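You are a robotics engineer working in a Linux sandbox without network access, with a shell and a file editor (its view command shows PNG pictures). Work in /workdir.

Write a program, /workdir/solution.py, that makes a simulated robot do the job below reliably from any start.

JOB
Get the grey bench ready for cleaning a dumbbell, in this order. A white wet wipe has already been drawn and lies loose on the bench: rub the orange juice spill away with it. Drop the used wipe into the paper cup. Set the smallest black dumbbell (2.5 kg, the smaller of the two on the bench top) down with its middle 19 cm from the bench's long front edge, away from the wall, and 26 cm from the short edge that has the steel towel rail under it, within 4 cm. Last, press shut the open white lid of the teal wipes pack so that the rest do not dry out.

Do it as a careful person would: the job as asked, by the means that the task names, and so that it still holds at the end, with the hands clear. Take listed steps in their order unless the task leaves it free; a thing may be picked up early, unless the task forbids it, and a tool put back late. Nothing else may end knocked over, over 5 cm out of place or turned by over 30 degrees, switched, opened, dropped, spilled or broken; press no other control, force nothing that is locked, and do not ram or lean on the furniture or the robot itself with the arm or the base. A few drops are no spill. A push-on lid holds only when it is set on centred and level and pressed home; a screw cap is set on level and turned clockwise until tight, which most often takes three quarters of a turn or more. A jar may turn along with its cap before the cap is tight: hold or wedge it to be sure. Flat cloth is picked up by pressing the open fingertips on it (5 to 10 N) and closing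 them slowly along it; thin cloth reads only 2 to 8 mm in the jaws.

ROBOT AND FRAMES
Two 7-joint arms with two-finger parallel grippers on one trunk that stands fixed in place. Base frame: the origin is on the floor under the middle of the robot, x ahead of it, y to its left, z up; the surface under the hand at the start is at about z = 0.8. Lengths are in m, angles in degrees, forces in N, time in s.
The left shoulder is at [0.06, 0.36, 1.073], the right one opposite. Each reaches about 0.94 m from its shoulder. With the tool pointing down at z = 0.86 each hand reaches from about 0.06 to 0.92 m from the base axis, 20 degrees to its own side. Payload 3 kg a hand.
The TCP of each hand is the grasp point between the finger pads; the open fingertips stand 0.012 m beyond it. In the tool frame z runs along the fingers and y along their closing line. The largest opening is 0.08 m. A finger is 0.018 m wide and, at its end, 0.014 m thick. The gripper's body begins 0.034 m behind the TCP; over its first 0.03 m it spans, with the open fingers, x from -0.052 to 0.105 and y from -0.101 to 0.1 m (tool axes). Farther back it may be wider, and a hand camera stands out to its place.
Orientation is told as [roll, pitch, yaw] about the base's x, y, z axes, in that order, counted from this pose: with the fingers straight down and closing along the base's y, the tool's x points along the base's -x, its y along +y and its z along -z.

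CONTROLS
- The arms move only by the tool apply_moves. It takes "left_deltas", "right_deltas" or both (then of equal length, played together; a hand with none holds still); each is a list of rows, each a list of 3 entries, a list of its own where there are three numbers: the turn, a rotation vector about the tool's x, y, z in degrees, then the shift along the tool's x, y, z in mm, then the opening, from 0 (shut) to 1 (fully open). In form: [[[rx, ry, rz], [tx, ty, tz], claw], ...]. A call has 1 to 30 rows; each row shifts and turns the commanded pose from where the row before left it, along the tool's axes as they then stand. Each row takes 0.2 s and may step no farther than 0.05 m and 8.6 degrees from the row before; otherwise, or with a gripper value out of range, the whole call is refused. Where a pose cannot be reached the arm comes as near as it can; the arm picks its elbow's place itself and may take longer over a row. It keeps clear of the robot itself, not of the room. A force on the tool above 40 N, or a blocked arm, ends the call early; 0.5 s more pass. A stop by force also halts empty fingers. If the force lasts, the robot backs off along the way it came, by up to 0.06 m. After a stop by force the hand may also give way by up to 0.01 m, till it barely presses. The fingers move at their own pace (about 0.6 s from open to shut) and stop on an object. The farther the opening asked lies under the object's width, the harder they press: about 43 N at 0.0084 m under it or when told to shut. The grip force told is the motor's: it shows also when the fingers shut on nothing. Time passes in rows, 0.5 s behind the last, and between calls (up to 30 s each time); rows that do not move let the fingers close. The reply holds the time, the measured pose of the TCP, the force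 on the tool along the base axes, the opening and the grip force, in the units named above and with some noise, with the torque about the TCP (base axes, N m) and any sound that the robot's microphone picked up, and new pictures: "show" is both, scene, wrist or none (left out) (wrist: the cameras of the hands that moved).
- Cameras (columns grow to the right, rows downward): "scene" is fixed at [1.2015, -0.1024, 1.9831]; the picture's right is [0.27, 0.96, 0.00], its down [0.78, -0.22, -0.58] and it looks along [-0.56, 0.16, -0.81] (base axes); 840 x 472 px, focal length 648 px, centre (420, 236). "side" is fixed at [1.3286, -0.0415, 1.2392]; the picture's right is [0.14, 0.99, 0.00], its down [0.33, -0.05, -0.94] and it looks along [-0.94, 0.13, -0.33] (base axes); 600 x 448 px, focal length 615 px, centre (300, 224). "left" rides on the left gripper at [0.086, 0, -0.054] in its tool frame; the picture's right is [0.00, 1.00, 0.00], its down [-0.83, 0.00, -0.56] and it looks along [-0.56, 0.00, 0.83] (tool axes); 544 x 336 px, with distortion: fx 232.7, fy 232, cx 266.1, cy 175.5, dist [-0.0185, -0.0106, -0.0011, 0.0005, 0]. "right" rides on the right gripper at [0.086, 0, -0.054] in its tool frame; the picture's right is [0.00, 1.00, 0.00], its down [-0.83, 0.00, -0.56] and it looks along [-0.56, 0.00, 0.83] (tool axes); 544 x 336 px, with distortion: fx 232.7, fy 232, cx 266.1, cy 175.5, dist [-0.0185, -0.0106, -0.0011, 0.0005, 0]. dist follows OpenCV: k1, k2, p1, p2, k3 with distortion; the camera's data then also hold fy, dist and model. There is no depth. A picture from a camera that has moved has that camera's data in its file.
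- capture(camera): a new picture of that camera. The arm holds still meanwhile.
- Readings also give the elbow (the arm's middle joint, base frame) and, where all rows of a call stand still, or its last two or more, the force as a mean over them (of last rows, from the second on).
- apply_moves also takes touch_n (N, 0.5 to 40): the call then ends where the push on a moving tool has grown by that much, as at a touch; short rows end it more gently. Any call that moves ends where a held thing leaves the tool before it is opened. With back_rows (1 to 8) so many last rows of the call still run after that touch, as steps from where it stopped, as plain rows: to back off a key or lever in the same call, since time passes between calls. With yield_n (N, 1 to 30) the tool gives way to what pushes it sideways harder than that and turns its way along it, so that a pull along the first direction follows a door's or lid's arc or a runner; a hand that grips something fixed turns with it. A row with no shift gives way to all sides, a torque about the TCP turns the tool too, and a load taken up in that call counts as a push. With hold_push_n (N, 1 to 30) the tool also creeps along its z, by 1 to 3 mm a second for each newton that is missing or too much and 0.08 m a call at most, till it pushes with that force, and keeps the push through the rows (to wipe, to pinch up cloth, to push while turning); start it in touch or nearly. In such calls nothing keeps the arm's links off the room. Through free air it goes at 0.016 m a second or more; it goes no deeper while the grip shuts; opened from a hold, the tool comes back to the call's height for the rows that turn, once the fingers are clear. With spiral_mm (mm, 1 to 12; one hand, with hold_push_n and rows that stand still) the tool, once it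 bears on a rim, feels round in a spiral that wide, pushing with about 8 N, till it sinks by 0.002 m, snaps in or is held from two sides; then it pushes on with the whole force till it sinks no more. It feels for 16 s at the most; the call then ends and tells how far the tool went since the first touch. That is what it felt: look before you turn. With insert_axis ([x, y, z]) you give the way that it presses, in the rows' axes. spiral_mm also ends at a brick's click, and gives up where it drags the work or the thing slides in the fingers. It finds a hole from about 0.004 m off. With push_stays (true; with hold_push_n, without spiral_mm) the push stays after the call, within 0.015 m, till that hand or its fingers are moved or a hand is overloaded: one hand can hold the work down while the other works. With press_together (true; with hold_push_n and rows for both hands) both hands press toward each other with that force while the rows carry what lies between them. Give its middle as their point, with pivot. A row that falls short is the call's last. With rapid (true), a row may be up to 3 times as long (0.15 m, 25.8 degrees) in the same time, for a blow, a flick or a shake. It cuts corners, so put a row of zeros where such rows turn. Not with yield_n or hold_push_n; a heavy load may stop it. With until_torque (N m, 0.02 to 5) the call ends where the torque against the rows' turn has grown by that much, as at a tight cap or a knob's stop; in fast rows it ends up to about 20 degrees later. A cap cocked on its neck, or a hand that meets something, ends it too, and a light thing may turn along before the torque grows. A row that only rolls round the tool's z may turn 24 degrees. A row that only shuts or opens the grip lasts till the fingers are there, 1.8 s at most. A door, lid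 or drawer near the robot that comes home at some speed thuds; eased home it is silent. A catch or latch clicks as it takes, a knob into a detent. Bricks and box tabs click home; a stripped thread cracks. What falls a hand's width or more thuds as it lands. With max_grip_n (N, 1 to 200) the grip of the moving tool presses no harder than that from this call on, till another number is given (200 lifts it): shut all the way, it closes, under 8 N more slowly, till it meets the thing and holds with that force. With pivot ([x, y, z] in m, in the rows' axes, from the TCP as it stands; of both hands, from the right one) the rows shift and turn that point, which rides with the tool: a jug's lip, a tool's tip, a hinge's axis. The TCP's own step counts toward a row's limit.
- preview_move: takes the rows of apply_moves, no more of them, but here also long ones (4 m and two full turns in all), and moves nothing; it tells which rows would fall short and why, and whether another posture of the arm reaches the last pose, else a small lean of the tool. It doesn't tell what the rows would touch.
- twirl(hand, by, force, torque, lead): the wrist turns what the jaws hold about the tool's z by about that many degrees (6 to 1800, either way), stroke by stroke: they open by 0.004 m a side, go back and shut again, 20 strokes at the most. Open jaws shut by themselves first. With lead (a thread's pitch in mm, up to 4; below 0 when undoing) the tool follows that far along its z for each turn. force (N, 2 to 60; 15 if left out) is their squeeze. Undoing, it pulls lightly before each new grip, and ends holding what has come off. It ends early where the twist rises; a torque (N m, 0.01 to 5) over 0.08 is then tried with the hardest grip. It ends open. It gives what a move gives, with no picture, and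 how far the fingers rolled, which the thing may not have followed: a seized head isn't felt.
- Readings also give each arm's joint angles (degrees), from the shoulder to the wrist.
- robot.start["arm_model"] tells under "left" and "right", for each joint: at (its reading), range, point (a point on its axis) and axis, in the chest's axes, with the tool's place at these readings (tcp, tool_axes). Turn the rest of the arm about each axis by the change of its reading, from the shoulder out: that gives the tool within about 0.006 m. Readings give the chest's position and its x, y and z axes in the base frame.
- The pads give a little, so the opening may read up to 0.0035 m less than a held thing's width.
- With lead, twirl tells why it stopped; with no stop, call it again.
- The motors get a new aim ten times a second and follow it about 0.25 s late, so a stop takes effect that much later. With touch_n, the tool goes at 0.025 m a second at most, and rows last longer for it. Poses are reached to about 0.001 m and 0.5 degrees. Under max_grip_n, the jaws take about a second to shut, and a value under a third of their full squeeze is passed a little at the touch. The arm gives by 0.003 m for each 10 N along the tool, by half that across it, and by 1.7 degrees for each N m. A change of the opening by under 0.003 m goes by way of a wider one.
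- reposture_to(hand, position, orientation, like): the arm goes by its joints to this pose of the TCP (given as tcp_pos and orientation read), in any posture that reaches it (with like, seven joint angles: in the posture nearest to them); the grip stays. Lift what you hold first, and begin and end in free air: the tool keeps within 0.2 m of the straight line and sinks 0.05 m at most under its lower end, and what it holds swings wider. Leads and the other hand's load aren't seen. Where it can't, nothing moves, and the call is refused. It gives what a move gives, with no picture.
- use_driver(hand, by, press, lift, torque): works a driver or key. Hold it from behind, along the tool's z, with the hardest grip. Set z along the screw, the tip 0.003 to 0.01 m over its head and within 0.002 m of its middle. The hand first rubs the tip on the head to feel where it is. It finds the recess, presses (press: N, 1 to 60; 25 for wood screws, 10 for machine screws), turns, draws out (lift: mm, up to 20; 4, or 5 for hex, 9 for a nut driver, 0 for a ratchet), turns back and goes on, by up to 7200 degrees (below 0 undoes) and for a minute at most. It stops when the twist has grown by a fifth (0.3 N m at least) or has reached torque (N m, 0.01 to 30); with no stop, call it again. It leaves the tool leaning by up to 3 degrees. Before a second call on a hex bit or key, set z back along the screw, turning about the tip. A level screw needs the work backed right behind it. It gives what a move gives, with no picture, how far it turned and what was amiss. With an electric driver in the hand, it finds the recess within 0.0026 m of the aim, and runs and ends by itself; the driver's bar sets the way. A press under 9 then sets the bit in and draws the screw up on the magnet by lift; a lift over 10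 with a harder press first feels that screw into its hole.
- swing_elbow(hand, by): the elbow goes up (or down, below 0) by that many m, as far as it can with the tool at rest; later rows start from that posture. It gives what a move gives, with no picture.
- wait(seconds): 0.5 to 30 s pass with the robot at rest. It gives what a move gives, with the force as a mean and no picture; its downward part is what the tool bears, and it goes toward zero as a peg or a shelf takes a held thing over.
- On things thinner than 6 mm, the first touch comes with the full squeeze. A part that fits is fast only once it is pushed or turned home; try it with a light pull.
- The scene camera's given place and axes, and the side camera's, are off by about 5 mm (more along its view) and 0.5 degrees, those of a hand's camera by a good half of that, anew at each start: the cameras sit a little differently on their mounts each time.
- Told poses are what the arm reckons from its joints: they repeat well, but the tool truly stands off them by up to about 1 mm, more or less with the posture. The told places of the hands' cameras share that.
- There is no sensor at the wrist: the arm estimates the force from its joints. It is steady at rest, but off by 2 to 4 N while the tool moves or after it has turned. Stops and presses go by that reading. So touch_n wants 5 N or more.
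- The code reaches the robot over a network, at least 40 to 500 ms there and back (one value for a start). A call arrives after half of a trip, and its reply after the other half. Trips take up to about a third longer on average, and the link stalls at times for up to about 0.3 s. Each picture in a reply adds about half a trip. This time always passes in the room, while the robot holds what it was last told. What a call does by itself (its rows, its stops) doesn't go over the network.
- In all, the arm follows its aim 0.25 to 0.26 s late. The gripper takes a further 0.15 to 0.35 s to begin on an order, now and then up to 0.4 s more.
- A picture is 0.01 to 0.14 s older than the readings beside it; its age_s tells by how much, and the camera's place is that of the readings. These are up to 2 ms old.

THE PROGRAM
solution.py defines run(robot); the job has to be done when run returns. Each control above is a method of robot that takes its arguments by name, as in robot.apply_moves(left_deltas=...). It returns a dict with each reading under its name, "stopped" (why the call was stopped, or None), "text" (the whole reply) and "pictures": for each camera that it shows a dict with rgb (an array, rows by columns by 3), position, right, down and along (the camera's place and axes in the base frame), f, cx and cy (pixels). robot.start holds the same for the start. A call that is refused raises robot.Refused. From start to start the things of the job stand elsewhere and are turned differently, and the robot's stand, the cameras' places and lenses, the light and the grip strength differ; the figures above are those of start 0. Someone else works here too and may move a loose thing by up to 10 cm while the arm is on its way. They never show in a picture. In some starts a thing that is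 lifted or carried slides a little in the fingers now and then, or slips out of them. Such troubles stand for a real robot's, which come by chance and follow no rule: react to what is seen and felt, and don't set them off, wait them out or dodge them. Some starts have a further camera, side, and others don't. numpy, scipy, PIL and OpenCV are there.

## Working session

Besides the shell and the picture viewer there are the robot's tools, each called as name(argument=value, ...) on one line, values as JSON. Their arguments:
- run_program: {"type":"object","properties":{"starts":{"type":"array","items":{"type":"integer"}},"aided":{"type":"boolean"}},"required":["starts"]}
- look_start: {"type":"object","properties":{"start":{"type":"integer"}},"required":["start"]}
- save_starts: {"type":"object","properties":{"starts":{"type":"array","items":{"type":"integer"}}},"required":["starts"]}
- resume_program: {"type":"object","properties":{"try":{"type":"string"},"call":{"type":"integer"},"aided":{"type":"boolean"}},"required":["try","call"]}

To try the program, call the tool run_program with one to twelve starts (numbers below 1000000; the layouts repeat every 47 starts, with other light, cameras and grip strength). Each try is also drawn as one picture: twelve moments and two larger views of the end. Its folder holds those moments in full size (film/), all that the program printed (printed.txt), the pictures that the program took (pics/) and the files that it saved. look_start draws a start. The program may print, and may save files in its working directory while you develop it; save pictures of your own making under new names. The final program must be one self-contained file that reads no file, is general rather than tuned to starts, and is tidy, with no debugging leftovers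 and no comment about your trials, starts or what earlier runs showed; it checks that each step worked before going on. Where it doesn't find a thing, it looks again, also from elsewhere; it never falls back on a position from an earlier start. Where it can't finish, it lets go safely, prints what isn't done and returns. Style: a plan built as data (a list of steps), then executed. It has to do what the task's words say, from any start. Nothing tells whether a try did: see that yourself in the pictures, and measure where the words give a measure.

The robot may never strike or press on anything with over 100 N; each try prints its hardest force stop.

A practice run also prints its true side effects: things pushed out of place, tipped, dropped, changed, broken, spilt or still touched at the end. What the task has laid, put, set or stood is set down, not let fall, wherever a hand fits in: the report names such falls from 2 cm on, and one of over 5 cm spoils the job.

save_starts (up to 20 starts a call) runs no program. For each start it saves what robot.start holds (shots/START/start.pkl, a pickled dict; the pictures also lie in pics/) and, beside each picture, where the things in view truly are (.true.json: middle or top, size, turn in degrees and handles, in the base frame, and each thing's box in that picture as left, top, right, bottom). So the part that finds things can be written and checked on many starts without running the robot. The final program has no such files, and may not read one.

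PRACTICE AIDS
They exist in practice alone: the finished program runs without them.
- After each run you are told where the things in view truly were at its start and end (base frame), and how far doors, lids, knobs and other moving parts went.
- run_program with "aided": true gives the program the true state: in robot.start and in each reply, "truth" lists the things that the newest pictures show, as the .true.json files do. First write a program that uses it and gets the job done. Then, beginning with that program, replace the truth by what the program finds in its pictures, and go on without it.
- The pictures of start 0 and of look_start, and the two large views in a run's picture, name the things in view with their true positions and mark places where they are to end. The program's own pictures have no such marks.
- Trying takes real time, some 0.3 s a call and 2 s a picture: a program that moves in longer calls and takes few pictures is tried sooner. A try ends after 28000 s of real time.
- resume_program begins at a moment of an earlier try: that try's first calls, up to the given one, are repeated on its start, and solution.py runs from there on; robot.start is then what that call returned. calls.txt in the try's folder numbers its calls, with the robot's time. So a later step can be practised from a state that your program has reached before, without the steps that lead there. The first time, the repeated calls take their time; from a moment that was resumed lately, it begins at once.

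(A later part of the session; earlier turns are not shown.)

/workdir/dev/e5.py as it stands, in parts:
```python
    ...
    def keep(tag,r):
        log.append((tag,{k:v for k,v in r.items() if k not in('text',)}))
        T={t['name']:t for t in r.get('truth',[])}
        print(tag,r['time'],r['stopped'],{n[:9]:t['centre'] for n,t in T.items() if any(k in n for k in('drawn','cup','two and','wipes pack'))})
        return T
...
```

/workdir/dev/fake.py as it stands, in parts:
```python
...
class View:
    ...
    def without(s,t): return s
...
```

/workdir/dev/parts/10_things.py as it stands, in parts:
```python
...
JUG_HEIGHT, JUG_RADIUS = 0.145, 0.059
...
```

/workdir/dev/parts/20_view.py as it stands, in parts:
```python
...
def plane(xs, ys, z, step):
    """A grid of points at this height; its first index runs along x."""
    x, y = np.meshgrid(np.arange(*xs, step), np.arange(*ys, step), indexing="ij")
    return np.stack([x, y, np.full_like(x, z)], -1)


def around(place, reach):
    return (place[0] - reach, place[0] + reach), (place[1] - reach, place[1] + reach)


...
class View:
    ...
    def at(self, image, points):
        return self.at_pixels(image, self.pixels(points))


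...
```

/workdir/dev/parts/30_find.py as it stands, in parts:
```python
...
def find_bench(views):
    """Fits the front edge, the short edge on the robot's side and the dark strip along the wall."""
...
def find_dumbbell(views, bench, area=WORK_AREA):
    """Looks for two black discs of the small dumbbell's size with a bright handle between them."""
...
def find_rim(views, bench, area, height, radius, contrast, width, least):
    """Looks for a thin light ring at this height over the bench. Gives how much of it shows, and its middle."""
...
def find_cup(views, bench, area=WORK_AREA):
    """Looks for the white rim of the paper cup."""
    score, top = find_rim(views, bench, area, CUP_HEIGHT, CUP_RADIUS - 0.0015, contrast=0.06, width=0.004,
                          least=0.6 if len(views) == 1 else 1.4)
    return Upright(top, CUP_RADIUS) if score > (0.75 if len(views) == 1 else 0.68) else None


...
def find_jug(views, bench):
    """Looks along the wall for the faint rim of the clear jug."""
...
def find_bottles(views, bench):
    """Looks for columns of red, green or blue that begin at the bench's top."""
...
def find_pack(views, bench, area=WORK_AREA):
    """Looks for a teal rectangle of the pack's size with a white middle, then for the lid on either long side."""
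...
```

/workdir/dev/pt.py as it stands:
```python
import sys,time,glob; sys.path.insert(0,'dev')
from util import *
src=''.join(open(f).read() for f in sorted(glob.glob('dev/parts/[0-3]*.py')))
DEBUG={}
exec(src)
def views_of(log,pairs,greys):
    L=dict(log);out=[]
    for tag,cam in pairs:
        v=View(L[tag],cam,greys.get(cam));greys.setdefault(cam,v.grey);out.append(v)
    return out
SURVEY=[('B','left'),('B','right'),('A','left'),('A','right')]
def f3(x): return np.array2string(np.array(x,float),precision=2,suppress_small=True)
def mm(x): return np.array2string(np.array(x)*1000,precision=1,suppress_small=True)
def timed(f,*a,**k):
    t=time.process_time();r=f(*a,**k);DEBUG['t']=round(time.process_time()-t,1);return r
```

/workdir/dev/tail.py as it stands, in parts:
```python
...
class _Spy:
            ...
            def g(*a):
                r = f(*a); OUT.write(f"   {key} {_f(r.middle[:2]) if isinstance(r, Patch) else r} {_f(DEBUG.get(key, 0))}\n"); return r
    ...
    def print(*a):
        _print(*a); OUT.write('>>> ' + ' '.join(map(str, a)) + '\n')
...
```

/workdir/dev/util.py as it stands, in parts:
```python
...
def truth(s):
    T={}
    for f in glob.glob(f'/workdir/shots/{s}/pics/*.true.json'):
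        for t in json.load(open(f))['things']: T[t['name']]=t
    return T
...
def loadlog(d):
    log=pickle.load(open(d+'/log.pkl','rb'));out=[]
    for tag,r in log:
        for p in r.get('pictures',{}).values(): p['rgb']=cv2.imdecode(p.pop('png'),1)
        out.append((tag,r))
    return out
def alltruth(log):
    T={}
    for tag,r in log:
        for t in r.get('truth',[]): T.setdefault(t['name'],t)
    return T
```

View /workdir/view/a.png

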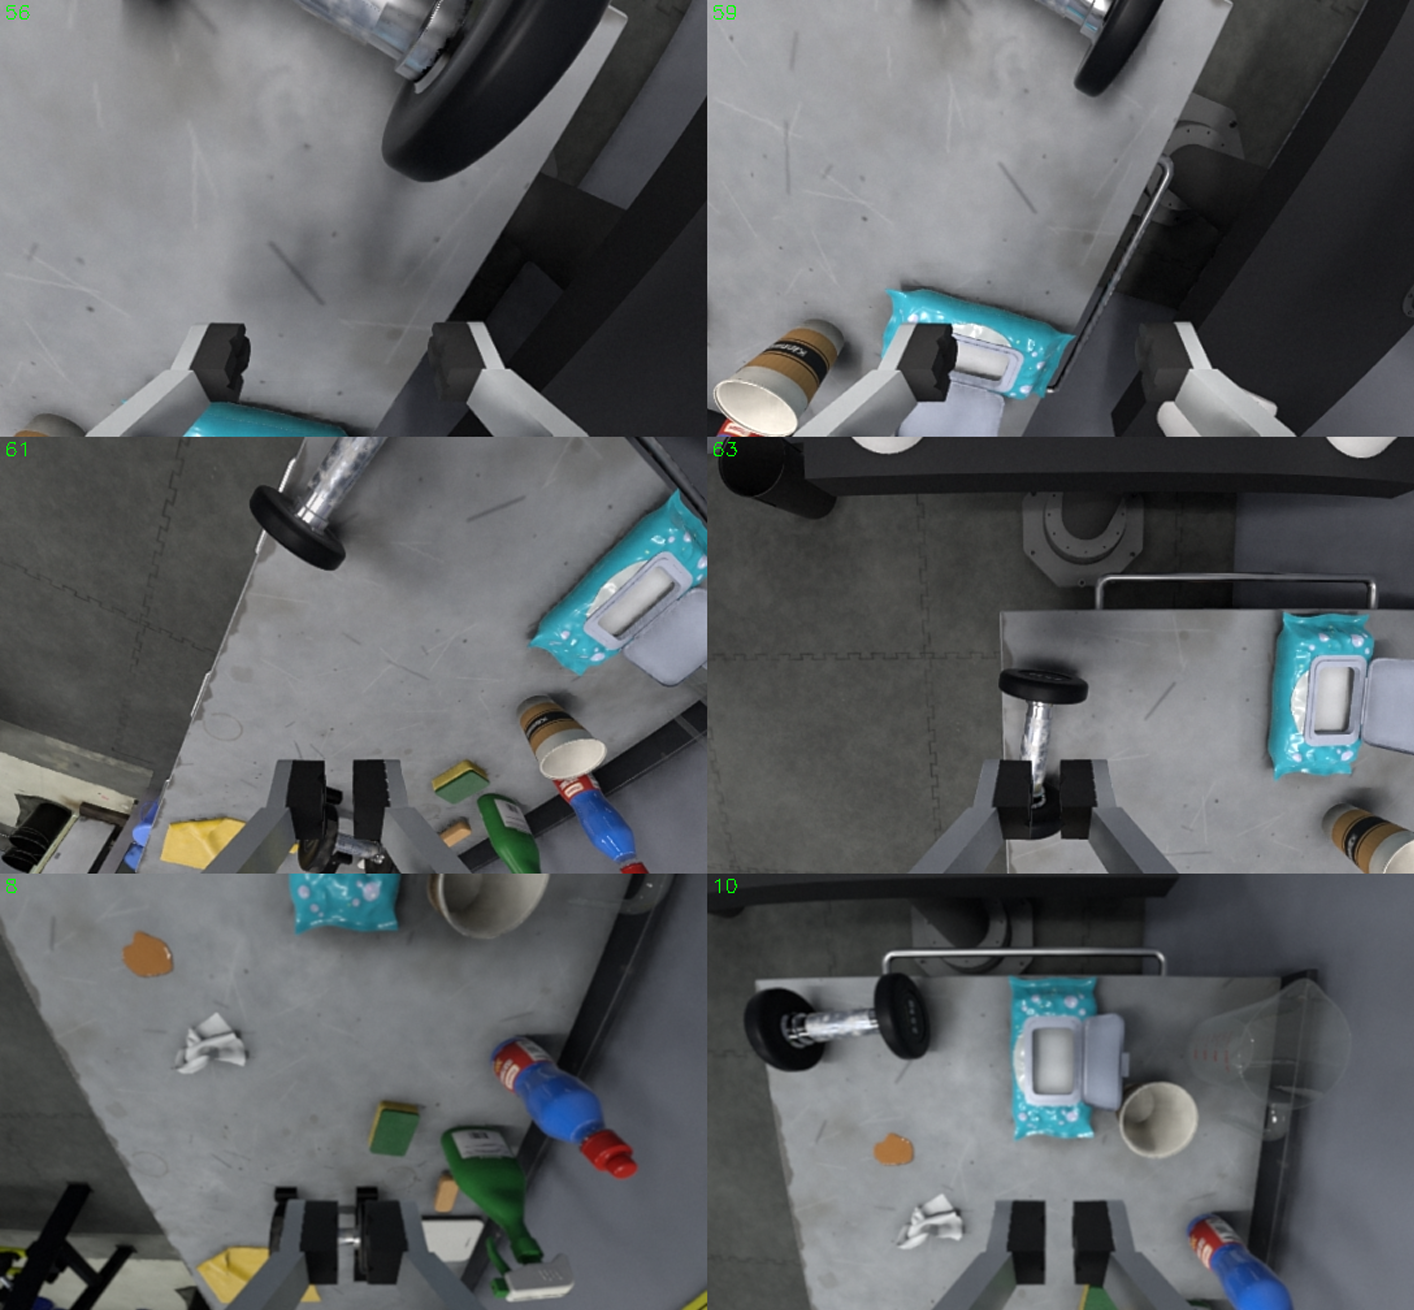

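```bash
cd /workdir; cat > dev/surv.py <<'E'
exec(open('dev/pt.py').read())
def surveys():
    for d in sorted(glob.glob('runs/0*')):
        if not os.path.exists(d+'/log.pkl') or d[5:8] in ('008','011') or int(d[5:8])<7: continue
        log=loadlog(d)
        if 'truth' not in log[0][1]: continue
        T=alltruth(log);g={}
        if d[5:8]=='007': V=views_of(log,SURVEY[::-1],g); V=[V[2],V[0],V[3],V[1]]
        else:
            V=[]
            for c,r in log[:4]:
                cam=list(r['pictures'])[0]; v=View(r,cam,g.get(cam)); g.setdefault(cam,v.grey); V.append(v)
        b=T['cleaning bench top']['top'] if 'cleaning bench top' in T else truth(int(d.split('start')[1])%47)['cleaning bench top']['top']
        yield d,log,T,V,np.array([b[0]-.7,b[1]-.38,.8])
E
cat > dev/t8.py <<'E'
exec(open('dev/surv.py').read())
ims=[];keep=[]
for d,log,T,V,o in surveys():
    B=find_bench(V);C=find_cup(V,B);P=find_pack(V,B);D=find_dumbbell(V,B);bt=find_bottles(V,B)
    W=[v.without([C,P,D]+bt) for v in V]
    J=find_jug(W,B); top=o+[.12,.685,.145]
    s=[find_rim([w],B,around(top,0.008),JUG_HEIGHT,JUG_RADIUS-.001,.01,.003,1)[0] for w in W]
    print(d[5:],mm(B.corner-o)[:],round(B.yaw,2),round(B.width,3),J and mm(J.middle-top),f3(DEBUG['jug']),f3(s),len(bt))
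    keep.append((d,W,B,top))
    v=V[3]; g=plane(*around(top,0.1),top[2],0.001); im=np.nan_to_num(v.at(v.light,g)); im=im-cv2.GaussianBlur(im,(0,0),6)
    ims.append(np.clip(128+im*900,0,255).astype(np.uint8)[:200,:200])
while len(ims)%7: ims.append(ims[0]*0)
cv2.imwrite('view/a.png',np.vstack([np.hstack(ims[i:i+7]) for i in range(0,len(ims),7)]))
pickle.dump(keep,open('/tmp/jug.pkl','wb'))
E
python3 dev/t8.py
```

```text
007_start1 [-0.8 -0.2  0. ] 0.0 0.766 [-11.3  -1.5   0. ] 0.54 [0.06 0.   0.3  0.48] 3
007_start12 [ 2.9 -2.6  0. ] 0.25 0.764 [-19.1  -3.9   0. ] 0.72 [0.   0.   0.12 0.73] 1
007_start15 [4.4 3.9 0. ] 0.0 0.755 [-9.3 -7.8  0. ] 0.7 [0.   0.   0.12 0.72] 4
007_start18 [1.  0.2 0. ] 0.0 0.761 [-15.6  -6.3   0. ] 0.84 [0.   0.   0.17 0.84] 1
007_start19 [-2.6  6.5  0. ] -0.75 0.758 [-10.2  -3.7   0. ] 0.52 [0.   0.   0.12 0.52] 4
007_start54 [0.5 0.2 0. ] 0.25 0.765 [-15.    0.7   0. ] 0.63 [0.04 0.   0.27 0.62] 3
007_start56 [ 2.7 -5.8  0. ] 0.75 0.764 [-13.4  -5.3   0. ] 0.72 [0.   0.   0.14 0.73] 4
007_start8 [-3.9 -0.   0. ] 0.25 0.764 [-15.1  -2.3   0. ] 0.56 [0.05 0.   0.29 0.61] 3
009_start1 [-1.  -0.1  0. ] 0.0 0.765 [-10.8  -2.    0. ] 0.58 [0.07 0.   0.29 0.61] 2
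009_start18 [ 0.6 -0.1  0. ] 0.0 0.761 [-16.   -6.1   0. ] 0.72 [0.   0.   0.15 0.79] 3
009_start9 [-3.6  2.1  0. ] -0.25 0.768 [-10.7   1.8   0. ] 0.47 [0.   0.   0.15 0.49] 2
010_start13 [4.1 2.6 0. ] 0.0 0.764 [-10.8   0.4   0. ] 0.75 [0.   0.   0.   0.82] 2
010_start2 [-1.7 -2.1  0. ] 0.0 0.768 [-14.8   0.9   0. ] 0.48 [0.   0.   0.   0.49] 2
010_start55 [ 1.2 -4.4  0. ] 0.25 0.766 [-15.5  -3.1   0. ] 0.6 [0.04 0.   0.29 0.57] 2
010_start59 [1.1 5.1 0. ] 0.0 0.764 [-15.1   1.6   0. ] 0.58 [0.   0.   0.14 0.63] 2
010_start6 [-3.3 -1.3  0. ] -0.5 0.767 [-14.1  -3.8   0. ] 0.69 [0.   0.   0.17 0.76] 2
010_start62 [ 1.  -2.3  0. ] 0.25 0.766 [-9.4 -1.8  0. ] 0.8 [0.   0.   0.13 0.82] 1
010_start66 [ 4.4 -1.7  0. ] 0.5 0.758 [-14.3  -8.2   0. ] 0.68 [0.   0.   0.13 0.72] 2
010_start7 [0.3 1.  0. ] 0.0 0.765 [-13.6   0.7   0. ] 0.67 [0.04 0.   0.29 0.7 ] 2
012_start17 [-0.2 -3.6  0. ] 0.25 0.765 [-14.5  -3.1   0. ] 0.69 [0.   0.   0.4  0.73] 3
012_start3 [-1.  -4.6  0. ] 0.25 0.768 [-13.6  -0.4   0. ] 0.51 [0.03 0.   0.3  0.49] 1
012_start48 [ 3.2 -4.4  0. ] 0.25 0.768 [-9.7 -2.5  0. ] 0.53 [0.04 0.   0.26 0.51] 2
012_start51 [-1.6  0.6  0. ] -0.25 0.764 [-12.7  -3.7   0. ] 0.61 [0.06 0.   0.31 0.63] 1
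012_start55 [ 1.1 -4.5  0. ] 0.25 0.766 [-15.2  -3.3   0. ] 0.52 [0.04 0.   0.31 0.63] 2
012_start57 [-1.7 11.   0. ] -0.5 0.754 [-11.4  -4.1   0. ] 0.79 [0.   0.   0.17 0.79] 2
012_start61 [-0.6 -2.9  0. ] -0.25 0.766 [-11.8  -6.8   0. ] 0.44 [0.   0.   0.14 0.44] 2
012_start65 [-6.   4.3  0. ] -0.75 0.773 [124.1  -9.6   0. ] 0.45 [0.   0.   0.12 0.34] 3
```

View /workdir/view/a.png

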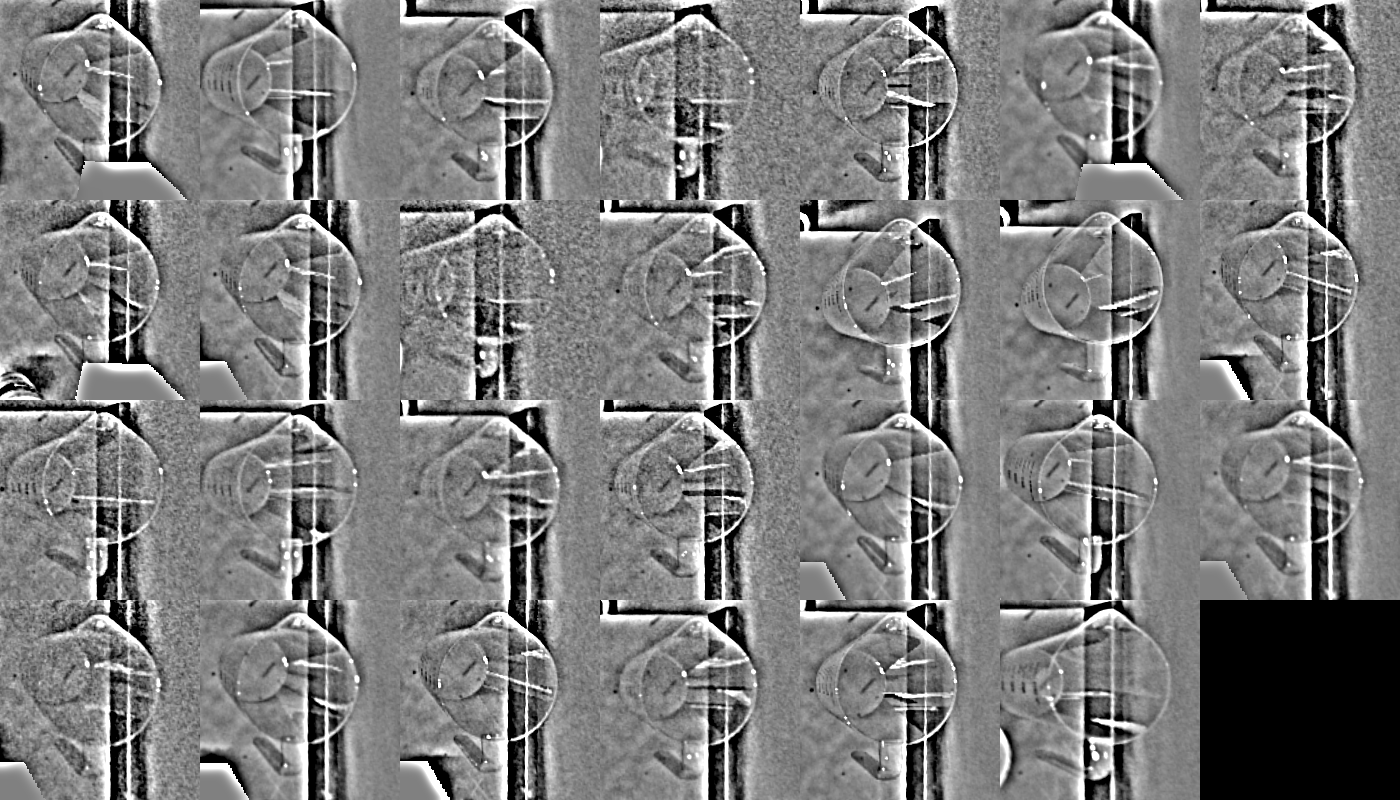

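```bash
cd /workdir && ls dev dev/parts && wc -l dev/parts/* && cat dev/parts/00_head* dev/parts/10_things* dev/parts/20_view*
```

```text
dev:
base0.py
build.sh
e1.py
e2.py
e3.py
e4.py
e5.py
e6.py
ed.py
fake.py
mont.py
parts
pt.py
surv.py
t1.py
t2.py
t3.py
t4.py
t5.py
t6.py
t7.py
t8.py
table.py
tail.py
util.py

dev/parts:
00_head.py
10_things.py
20_view.py
30_find.py
40_hand.py
50_job.py
60_steps.py
70_plan.py
  116 dev/parts/00_head.py
  123 dev/parts/10_things.py
  141 dev/parts/20_view.py
  282 dev/parts/30_find.py
  191 dev/parts/40_hand.py
  132 dev/parts/50_job.py
  226 dev/parts/60_steps.py
   48 dev/parts/70_plan.py
 1259 total
"""Gets the bench ready: rubs the juice away, bins the wipe, places the small dumbbell, shuts the wipes pack.

Lengths are in m, angles in degrees, forces in N, all in the robot's base frame. A tool pose is six numbers:
x, y, z, the turn about the vertical, and the degrees by which the top of the hand leans toward x and toward y.
"""
import copy
import functools
import heapq
import itertools
from dataclasses import dataclass

import cv2
import numpy as np
from scipy import ndimage, optimize
from scipy.spatial.transform import Rotation

# The robot.
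DOWN = np.diag([-1.0, 1.0, -1.0])
UP = np.array([0.0, 0.0, 1.0])
SHOULDERS = {"left": np.array([0.06, 0.36, 1.073]), "right": np.array([0.06, -0.36, 1.073])}
UPPER_ARM, FOREARM = 0.327, 0.393
WRIST_BACK, WRIST_INWARD = 0.207, 0.088  # from the TCP
CAMERA = np.array([0.086, 0.0, -0.054])
CAMERA_TILT = 34  # from the fingers' direction
FINGERTIP = 0.012
FULL_OPENING = 0.08
NEARLY_SHUT = 0.1

BENCH_Z = 0.8


def pose(position, yaw=0.0, lean=(0.0, 0.0)):
    return np.array([*position, yaw, *lean], float)


def heading(degrees):
    """The level unit vector(s) at this turn from the base's x."""
    angle = np.radians(degrees)
    return np.stack([np.cos(angle), np.sin(angle), np.zeros_like(angle)], -1)


def unit(vectors):
    return vectors / np.linalg.norm(vectors, axis=-1, keepdims=True)


def corners(*values):
    """Every combination of these values, one to a row."""
    return np.array(list(itertools.product(*values)), float)


def tool_axes(poses):
    """The tool's axes as columns, for one pose or for an array of poses."""
    poses = np.asarray(poses, float)
    flat = poses.reshape(-1, 6)
    zero = np.zeros(len(flat))
    lean = Rotation.from_rotvec(np.c_[-flat[:, 5], flat[:, 4], zero], degrees=True)
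    turn = Rotation.from_rotvec(np.c_[zero, zero, flat[:, 3]], degrees=True)
    return ((lean * turn).as_matrix() @ DOWN).reshape(poses.shape[:-1] + (3, 3))


def read_pose(reply, side, near_yaw):
    """The measured pose of a hand, its turn counted on from near_yaw."""
    turned = Rotation.from_euler("xyz", reply[side + "_orientation"], degrees=True)
    top = turned.apply(UP)
    lean = top[:2] / max(np.hypot(*top[:2]), 1e-9) * np.degrees(np.arccos(np.clip(top[2], -1, 1)))
    ahead = (Rotation.from_rotvec([lean[1], -lean[0], 0], degrees=True) * turned).apply([1, 0, 0])
    yaw = np.degrees(np.arctan2(ahead[1], ahead[0]))
    return pose(reply[side + "_tcp_pos"], near_yaw + (yaw - near_yaw + 180) % 360 - 180, lean)


def pitched(position, yaw, pitch):
    """A pose that leans so that the hand's camera rises by this pitch."""
    return pose(position, yaw, pitch * heading(yaw)[:2])


def eye_at(place, yaw, pitch):
    """The pose that puts the hand's camera at this place; pitched by CAMERA_TILT, it looks straight down."""
    result = pitched(place, yaw, pitch)
    result[:3] -= tool_axes(result) @ CAMERA
    return result


def raised(start, by):
    return start + [0, 0, by, 0, 0, 0]


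def backed(start, by):
    """The pose drawn back along the fingers."""
    return start - [*by * tool_axes(start)[:, 2], 0, 0, 0]


def apart(one, other):
    """The level distance between two places."""
    return np.hypot(*(one[:2] - other[:2]))


def between(start, end, step, turn=8.0):
    """Evenly spaced poses after start, up to and with end."""
    change = end - start
    count = max(np.linalg.norm(change[:3]) / step, np.linalg.norm(change[3:]) * 1.03 / turn, 1)
    return list(np.linspace(start, end, int(np.ceil(count - 1e-6)) + 1)[1:])


def through(stops, step):
    """Evenly spaced poses from the first of these stops on through all the others."""
    return [one for start, end in zip(stops, stops[1:]) for one in between(start, end, step)]


def rows_through(start, poses, claw):
    """The rows of apply_moves that lead from start through these poses."""
    chain = np.array([start, *poses])
    axes = tool_axes(chain)
    return [[Rotation.from_matrix(axes[i].T @ axes[i + 1]).as_rotvec(degrees=True).tolist(),
             (axes[i].T @ (chain[i + 1, :3] - chain[i, :3]) * 1000).tolist(), claw] for i in range(len(poses))]


# The things on the bench. Each tells how far a point is from it, which keeps the hands off it, and gives the
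# corners of solids that enclose it, which lets a picture be read without it.

CUP_HEIGHT, CUP_RADIUS = 0.112, 0.0445
JUG_HEIGHT, JUG_RADIUS = 0.145, 0.059
BOTTLE_HEIGHT, BOTTLE_RADIUS = 0.27, 0.05


def cylinder_distance(points, middle, axis, radius, half_length):
    offset = points - middle
    along = offset @ axis
    across = np.sqrt(np.maximum((offset ** 2).sum(-1) - along ** 2, 0)) - radius
    along = np.abs(along) - half_length
    return np.hypot(np.maximum(across, 0), np.maximum(along, 0)) + np.minimum(np.maximum(across, along), 0)


def box_distance(points, middle, axes, halves):
    beyond = np.abs((points - middle) @ np.transpose(axes)) - halves
    return np.linalg.norm(np.maximum(beyond, 0), axis=-1) + np.minimum(beyond.max(-1), 0)


@dataclass
class Bench:
    corner: np.ndarray  # where the long front edge meets the short edge with the rail
    yaw: float  # of the long edge
    width: float  # from the front edge to the wall

    def place(self, from_rail_edge, from_front_edge):
        return self.corner + from_rail_edge * heading(self.yaw) + from_front_edge * heading(self.yaw + 90)

    def inset(self, points):
        """How far inside the bench's outline the points lie."""
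        along, across = ((points - self.corner) @ heading(self.yaw + turn) for turn in (0, 90))
        return np.minimum(along, np.minimum(across, self.width - across))

    def distance(self, points):
        """To the wall."""
        return self.width - (points - self.corner) @ heading(self.yaw + 90)


@dataclass
class Upright:
    """A round thing that stands on the bench."""
    middle: np.ndarray  # of its top
    radius: float

    def distance(self, points):
        half = (self.middle[2] - BENCH_Z) / 2
        return cylinder_distance(points, self.middle - half * UP, UP, self.radius, half)

    def solids(self):
        rim = self.middle + (self.radius + 0.007) * heading(np.arange(0, 360, 30.0))
        return [np.vstack([rim + 0.005 * UP, rim * [1, 1, 0] + BENCH_Z * UP])]


@dataclass
class Dumbbell:
    middle: np.ndarray
    yaw: float  # of the handle
    RADIUS, INNER, OUTER, HANDLE = 0.054, 0.069, 0.0905, 0.018

    def discs(self):
        return [self.middle + side * (self.INNER + self.OUTER) / 2 * heading(self.yaw) for side in (-1, 1)]

    def distance(self, points):
        axis = heading(self.yaw)
        parts = [cylinder_distance(points, disc, axis, self.RADIUS, (self.OUTER - self.INNER) / 2)
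                 for disc in self.discs()]
        return np.minimum.reduce(parts + [cylinder_distance(points, self.middle, axis, self.HANDLE, self.INNER)])

    def solids(self):
        ring = (self.RADIUS + 0.007) * heading(np.arange(0, 360, 30.0))[:, :2] @ [heading(self.yaw + 90), UP]
        return [np.vstack([self.middle + ring + side * (self.OUTER + 0.007) * heading(self.yaw) for side in (-1, 1)])]


@dataclass
class Pack:
    middle: np.ndarray  # of the white frame on its top
    yaw: float  # from the middle toward the hinge
    lid_angle: float
    HEIGHT, HALF_LENGTH, HALF_WIDTH = 0.05, 0.112, 0.057
    FRAME_HALF_LENGTH, HINGE, LID, LID_WITH_TAB = 0.057, 0.037, 0.070, 0.082

    def point(self, along, back, up=0.0):
        along, back, up = (np.asarray(part, float)[..., None] for part in (along, back, up))
        return self.middle + along * heading(self.yaw - 90) + back * heading(self.yaw) + up * UP

    def on_lid(self, along, out, angle):
        """A point that lies this far out from the hinge on the lid, were the lid open by this angle."""
        return self.point(along, self.HINGE - out * np.cos(np.radians(angle)), out * np.sin(np.radians(angle)))

    def distance(self, points):
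        along = heading(self.yaw - 90)
        body = box_distance(points, self.point(0, 0, -self.HEIGHT / 2), [along, heading(self.yaw), UP],
                            [self.HALF_LENGTH, self.HALF_WIDTH, self.HEIGHT / 2])
        out = self.on_lid(0, 1, self.lid_angle) - self.on_lid(0, 0, 0)
        lid = box_distance(points, self.on_lid(0, self.LID_WITH_TAB / 2, self.lid_angle),
                           [along, out, np.cross(along, out)], [self.FRAME_HALF_LENGTH, self.LID_WITH_TAB / 2, 0.006])
        return np.minimum(body, lid)

    def solids(self):
        body = corners([-1, 1], [-1, 1], [-1, 0]) * [self.HALF_LENGTH + 0.01, self.HALF_WIDTH + 0.01, self.HEIGHT]
        lid = corners([-1, 1], [0, 1], [-10, 10]) * [self.FRAME_HALF_LENGTH + 0.01, self.LID_WITH_TAB + 0.01, 1]
        return [self.point(*body.T), self.on_lid(*(lid + [0, 0, self.lid_angle]).T)]


@dataclass
class Patch:
    """Something flat or soft, given by the points of the bench that it covers."""
    points: np.ndarray

    @property
    def middle(self):
        return self.points.mean(0)

    def span(self, yaw):
        """How far it reaches from its middle, backward and forward along this heading."""
        return np.percentile((self.points - self.middle) @ heading(yaw), [0.5, 99.5])

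    def solids(self):
        return [(self.points[:, None] + 0.008 * heading(np.arange(0, 360, 60.0))).reshape(-1, 3)]


# Pictures.

WORK_AREA = ((0.15, 1.0), (-0.4, 0.7))
PATCH_STEP = 0.002


def plane(xs, ys, z, step):
    """A grid of points at this height; its first index runs along x."""
    x, y = np.meshgrid(np.arange(*xs, step), np.arange(*ys, step), indexing="ij")
    return np.stack([x, y, np.full_like(x, z)], -1)


def around(place, reach):
    return (place[0] - reach, place[0] + reach), (place[1] - reach, place[1] + reach)


def round_brush(radius):
    return cv2.getStructuringElement(cv2.MORPH_ELLIPSE, (2 * radius + 1, 2 * radius + 1))


def ramp(values, low, high):
    return np.clip((values - low) / (high - low), 0, 1)


class View:
    """One picture, with its colours set so that the bench is a grey of 1, and with the robot's own parts left out."""

    def __init__(self, reply, camera, grey=None):
        picture = reply["pictures"][camera]
        self.place = np.array(picture["position"], float)
        self.axes = np.array([picture["right"], picture["down"], picture["along"]], float)
        self.focal = np.array([picture["f"], picture.get("fy", picture["f"])])
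        self.centre = np.array([picture["cx"], picture["cy"]])
        self.distortion = picture.get("dist", np.zeros(5))
        rgb = np.asarray(picture["rgb"], np.float32)
        self.usable = np.ones(rgb.shape[:2], np.uint8)
        for side in SHOULDERS:
            self._hide_arm(reply, side, fingers_only=side == camera)
        if grey is None:
            colours = self.at(rgb, plane((0.4, 0.9), (-0.1, 0.45), BENCH_Z, 0.01)).reshape(-1, 3)
            grey = np.nanmedian(colours, 0) if np.isfinite(colours).any() else np.median(rgb, (0, 1))
        self.grey = grey
        rgb = (rgb / grey).astype(np.float32)
        self.light = np.log(rgb.mean(-1) + 0.08) - np.float32(np.log(1.08))
        rgb = cv2.GaussianBlur(rgb, (0, 0), 0.6)
        self.blue = np.log((rgb[..., 2] + 0.08) / (rgb[..., :2].mean(-1) + 0.08))
        hue, saturation, value = cv2.split(cv2.cvtColor(rgb, cv2.COLOR_RGB2HSV))
        coloured = ramp(saturation, 0.22, 0.45) * ramp(value, 0.2, 0.35)

        def hued(middle, width):
            return coloured * ramp(np.abs((hue - middle + 180) % 360 - 180), width + 8, width)

        self.orange, self.teal = hued(28, 10), hued(183, 14)
        self.gaudy = np.maximum.reduce([hued(358, 8), hued(125, 25), hued(220, 12)]) * ramp(saturation, 0.4, 0.5)
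        self.foreign = np.maximum(self.gaudy, hued(125, 72))
        self.dark = ramp(self.light, -0.65, -1.05) * (1 - coloured)

    def _hide_arm(self, reply, side, fingers_only):
        hand = read_pose(reply, side, 0)
        axes, gap = tool_axes(hand), reply[side + "_width"] / 2
        for sign in (-1, 1):
            tip = corners([-0.012, 0.012], sign * np.array([gap - 0.002, gap + 0.017]), [0.015])
            root = corners([-0.014, 0.014], sign * np.array([gap - 0.002, gap + 0.03]), [-0.04])
            self.hide(hand[:3] + np.vstack([tip, root]) @ axes.T)
        if not fingers_only:
            self.hide(hand[:3] + corners([-0.055, 0.12], [-0.11, 0.11], [-0.03, -0.16]) @ axes.T)
            joints = [hand[:3] - 0.16 * axes[:, 2], hand[:3] - 0.25 * axes[:, 2], reply[side + "_elbow"],
                      SHOULDERS[side], SHOULDERS[side] - 0.3 * UP]
            for start, end in zip(joints, joints[1:]):
                for point in np.linspace(start, end, 6):
                    self.hide(point + corners(*[[-0.075, 0.075]] * 3))

    def hide(self, points):
        """Leaves out what lies behind the solid that these points span."""
        ahead = points[(points - self.place) @ self.axes[2] > 0.01]
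        if len(ahead) > 2:
            outline = cv2.convexHull(np.clip(self.pixels(ahead), -5000, 5000).astype(np.int32))
            cv2.fillConvexPoly(self.usable, outline, 0)

    def without(self, things):
        """The same view with these things left out."""
        view = copy.copy(self)
        view.usable = self.usable.copy()
        for thing in things:
            for solid in thing.solids():
                view.hide(solid)
        return view

    def shows(self, thing):
        return np.isfinite(self.at(self.light, np.vstack(thing.solids()))).mean() > 0.8

    def pixels(self, points):
        x, y, depth = np.moveaxis((points - self.place) @ self.axes.T, -1, 0)
        x, y = x / np.maximum(depth, 1e-6), y / np.maximum(depth, 1e-6)
        k1, k2, p1, p2, k3 = self.distortion
        square = np.minimum(x * x + y * y, 2.5)
        radial = 1 + square * (k1 + square * (k2 + square * k3))
        bent = np.stack([x * radial + p2 * square, y * radial + p1 * square], -1)
        bent += np.stack([x, y], -1) * np.clip(2 * (p1 * y + p2 * x), -0.02, 0.02)[..., None]
        return bent * self.focal + self.centre

    def at_pixels(self, image, pixels):
        """The image's values there, or NaN where the picture shows nothing of use."""
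        count = pixels.size // 2
        padded = np.full((-(-count // 1024) * 1024, 2), -9, np.float32)
        padded[:count] = np.clip(pixels.reshape(-1, 2), -9, 5000)
        padded = padded.reshape(-1, 1024, 2)
        values = cv2.remap(image.astype(np.float32, copy=False), padded, None, cv2.INTER_LINEAR,
                           borderMode=cv2.BORDER_REPLICATE)
        values[cv2.remap(self.usable, padded, None, cv2.INTER_NEAREST) == 0] = np.nan
        return values.reshape((-1,) + image.shape[2:])[:count].reshape(pixels.shape[:-1] + image.shape[2:])

    def at(self, image, points):
        return self.at_pixels(image, self.pixels(points))


def known_mean(values, axis=None, least=1):
    """The mean of the values that are known, or 0 where there are none; fewer than `least` count for less."""
    return np.nansum(values, axis) / np.maximum(np.isfinite(values).sum(axis), least)


def seen(views, feature, points, least=1):
    """How strongly the views show this feature at these points."""
    return known_mean(np.array([view.at(getattr(view, feature), points) for view in views]), 0, least)


def peaks(scores, count, spacing):
    """The indices of the highest local maxima."""
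    tops = np.argwhere(scores == ndimage.maximum_filter(scores, spacing))
    return [tuple(index) for index in tops[np.argsort(-scores[tuple(tops.T)])[:count]]]


def climb(score, start, steps):
    """The nearest maximum of score, and its height."""
    start = np.array(start, float)
    found = optimize.minimize(lambda shift: -score(start + shift * steps), np.zeros(len(start)), method="Nelder-Mead",
                              options={"initial_simplex": np.vstack([np.zeros(len(start)), np.eye(len(start))]),
                                       "xatol": 0.03, "fatol": 1e-3, "maxfev": 120})
    return start + found.x * steps, -found.fun
```

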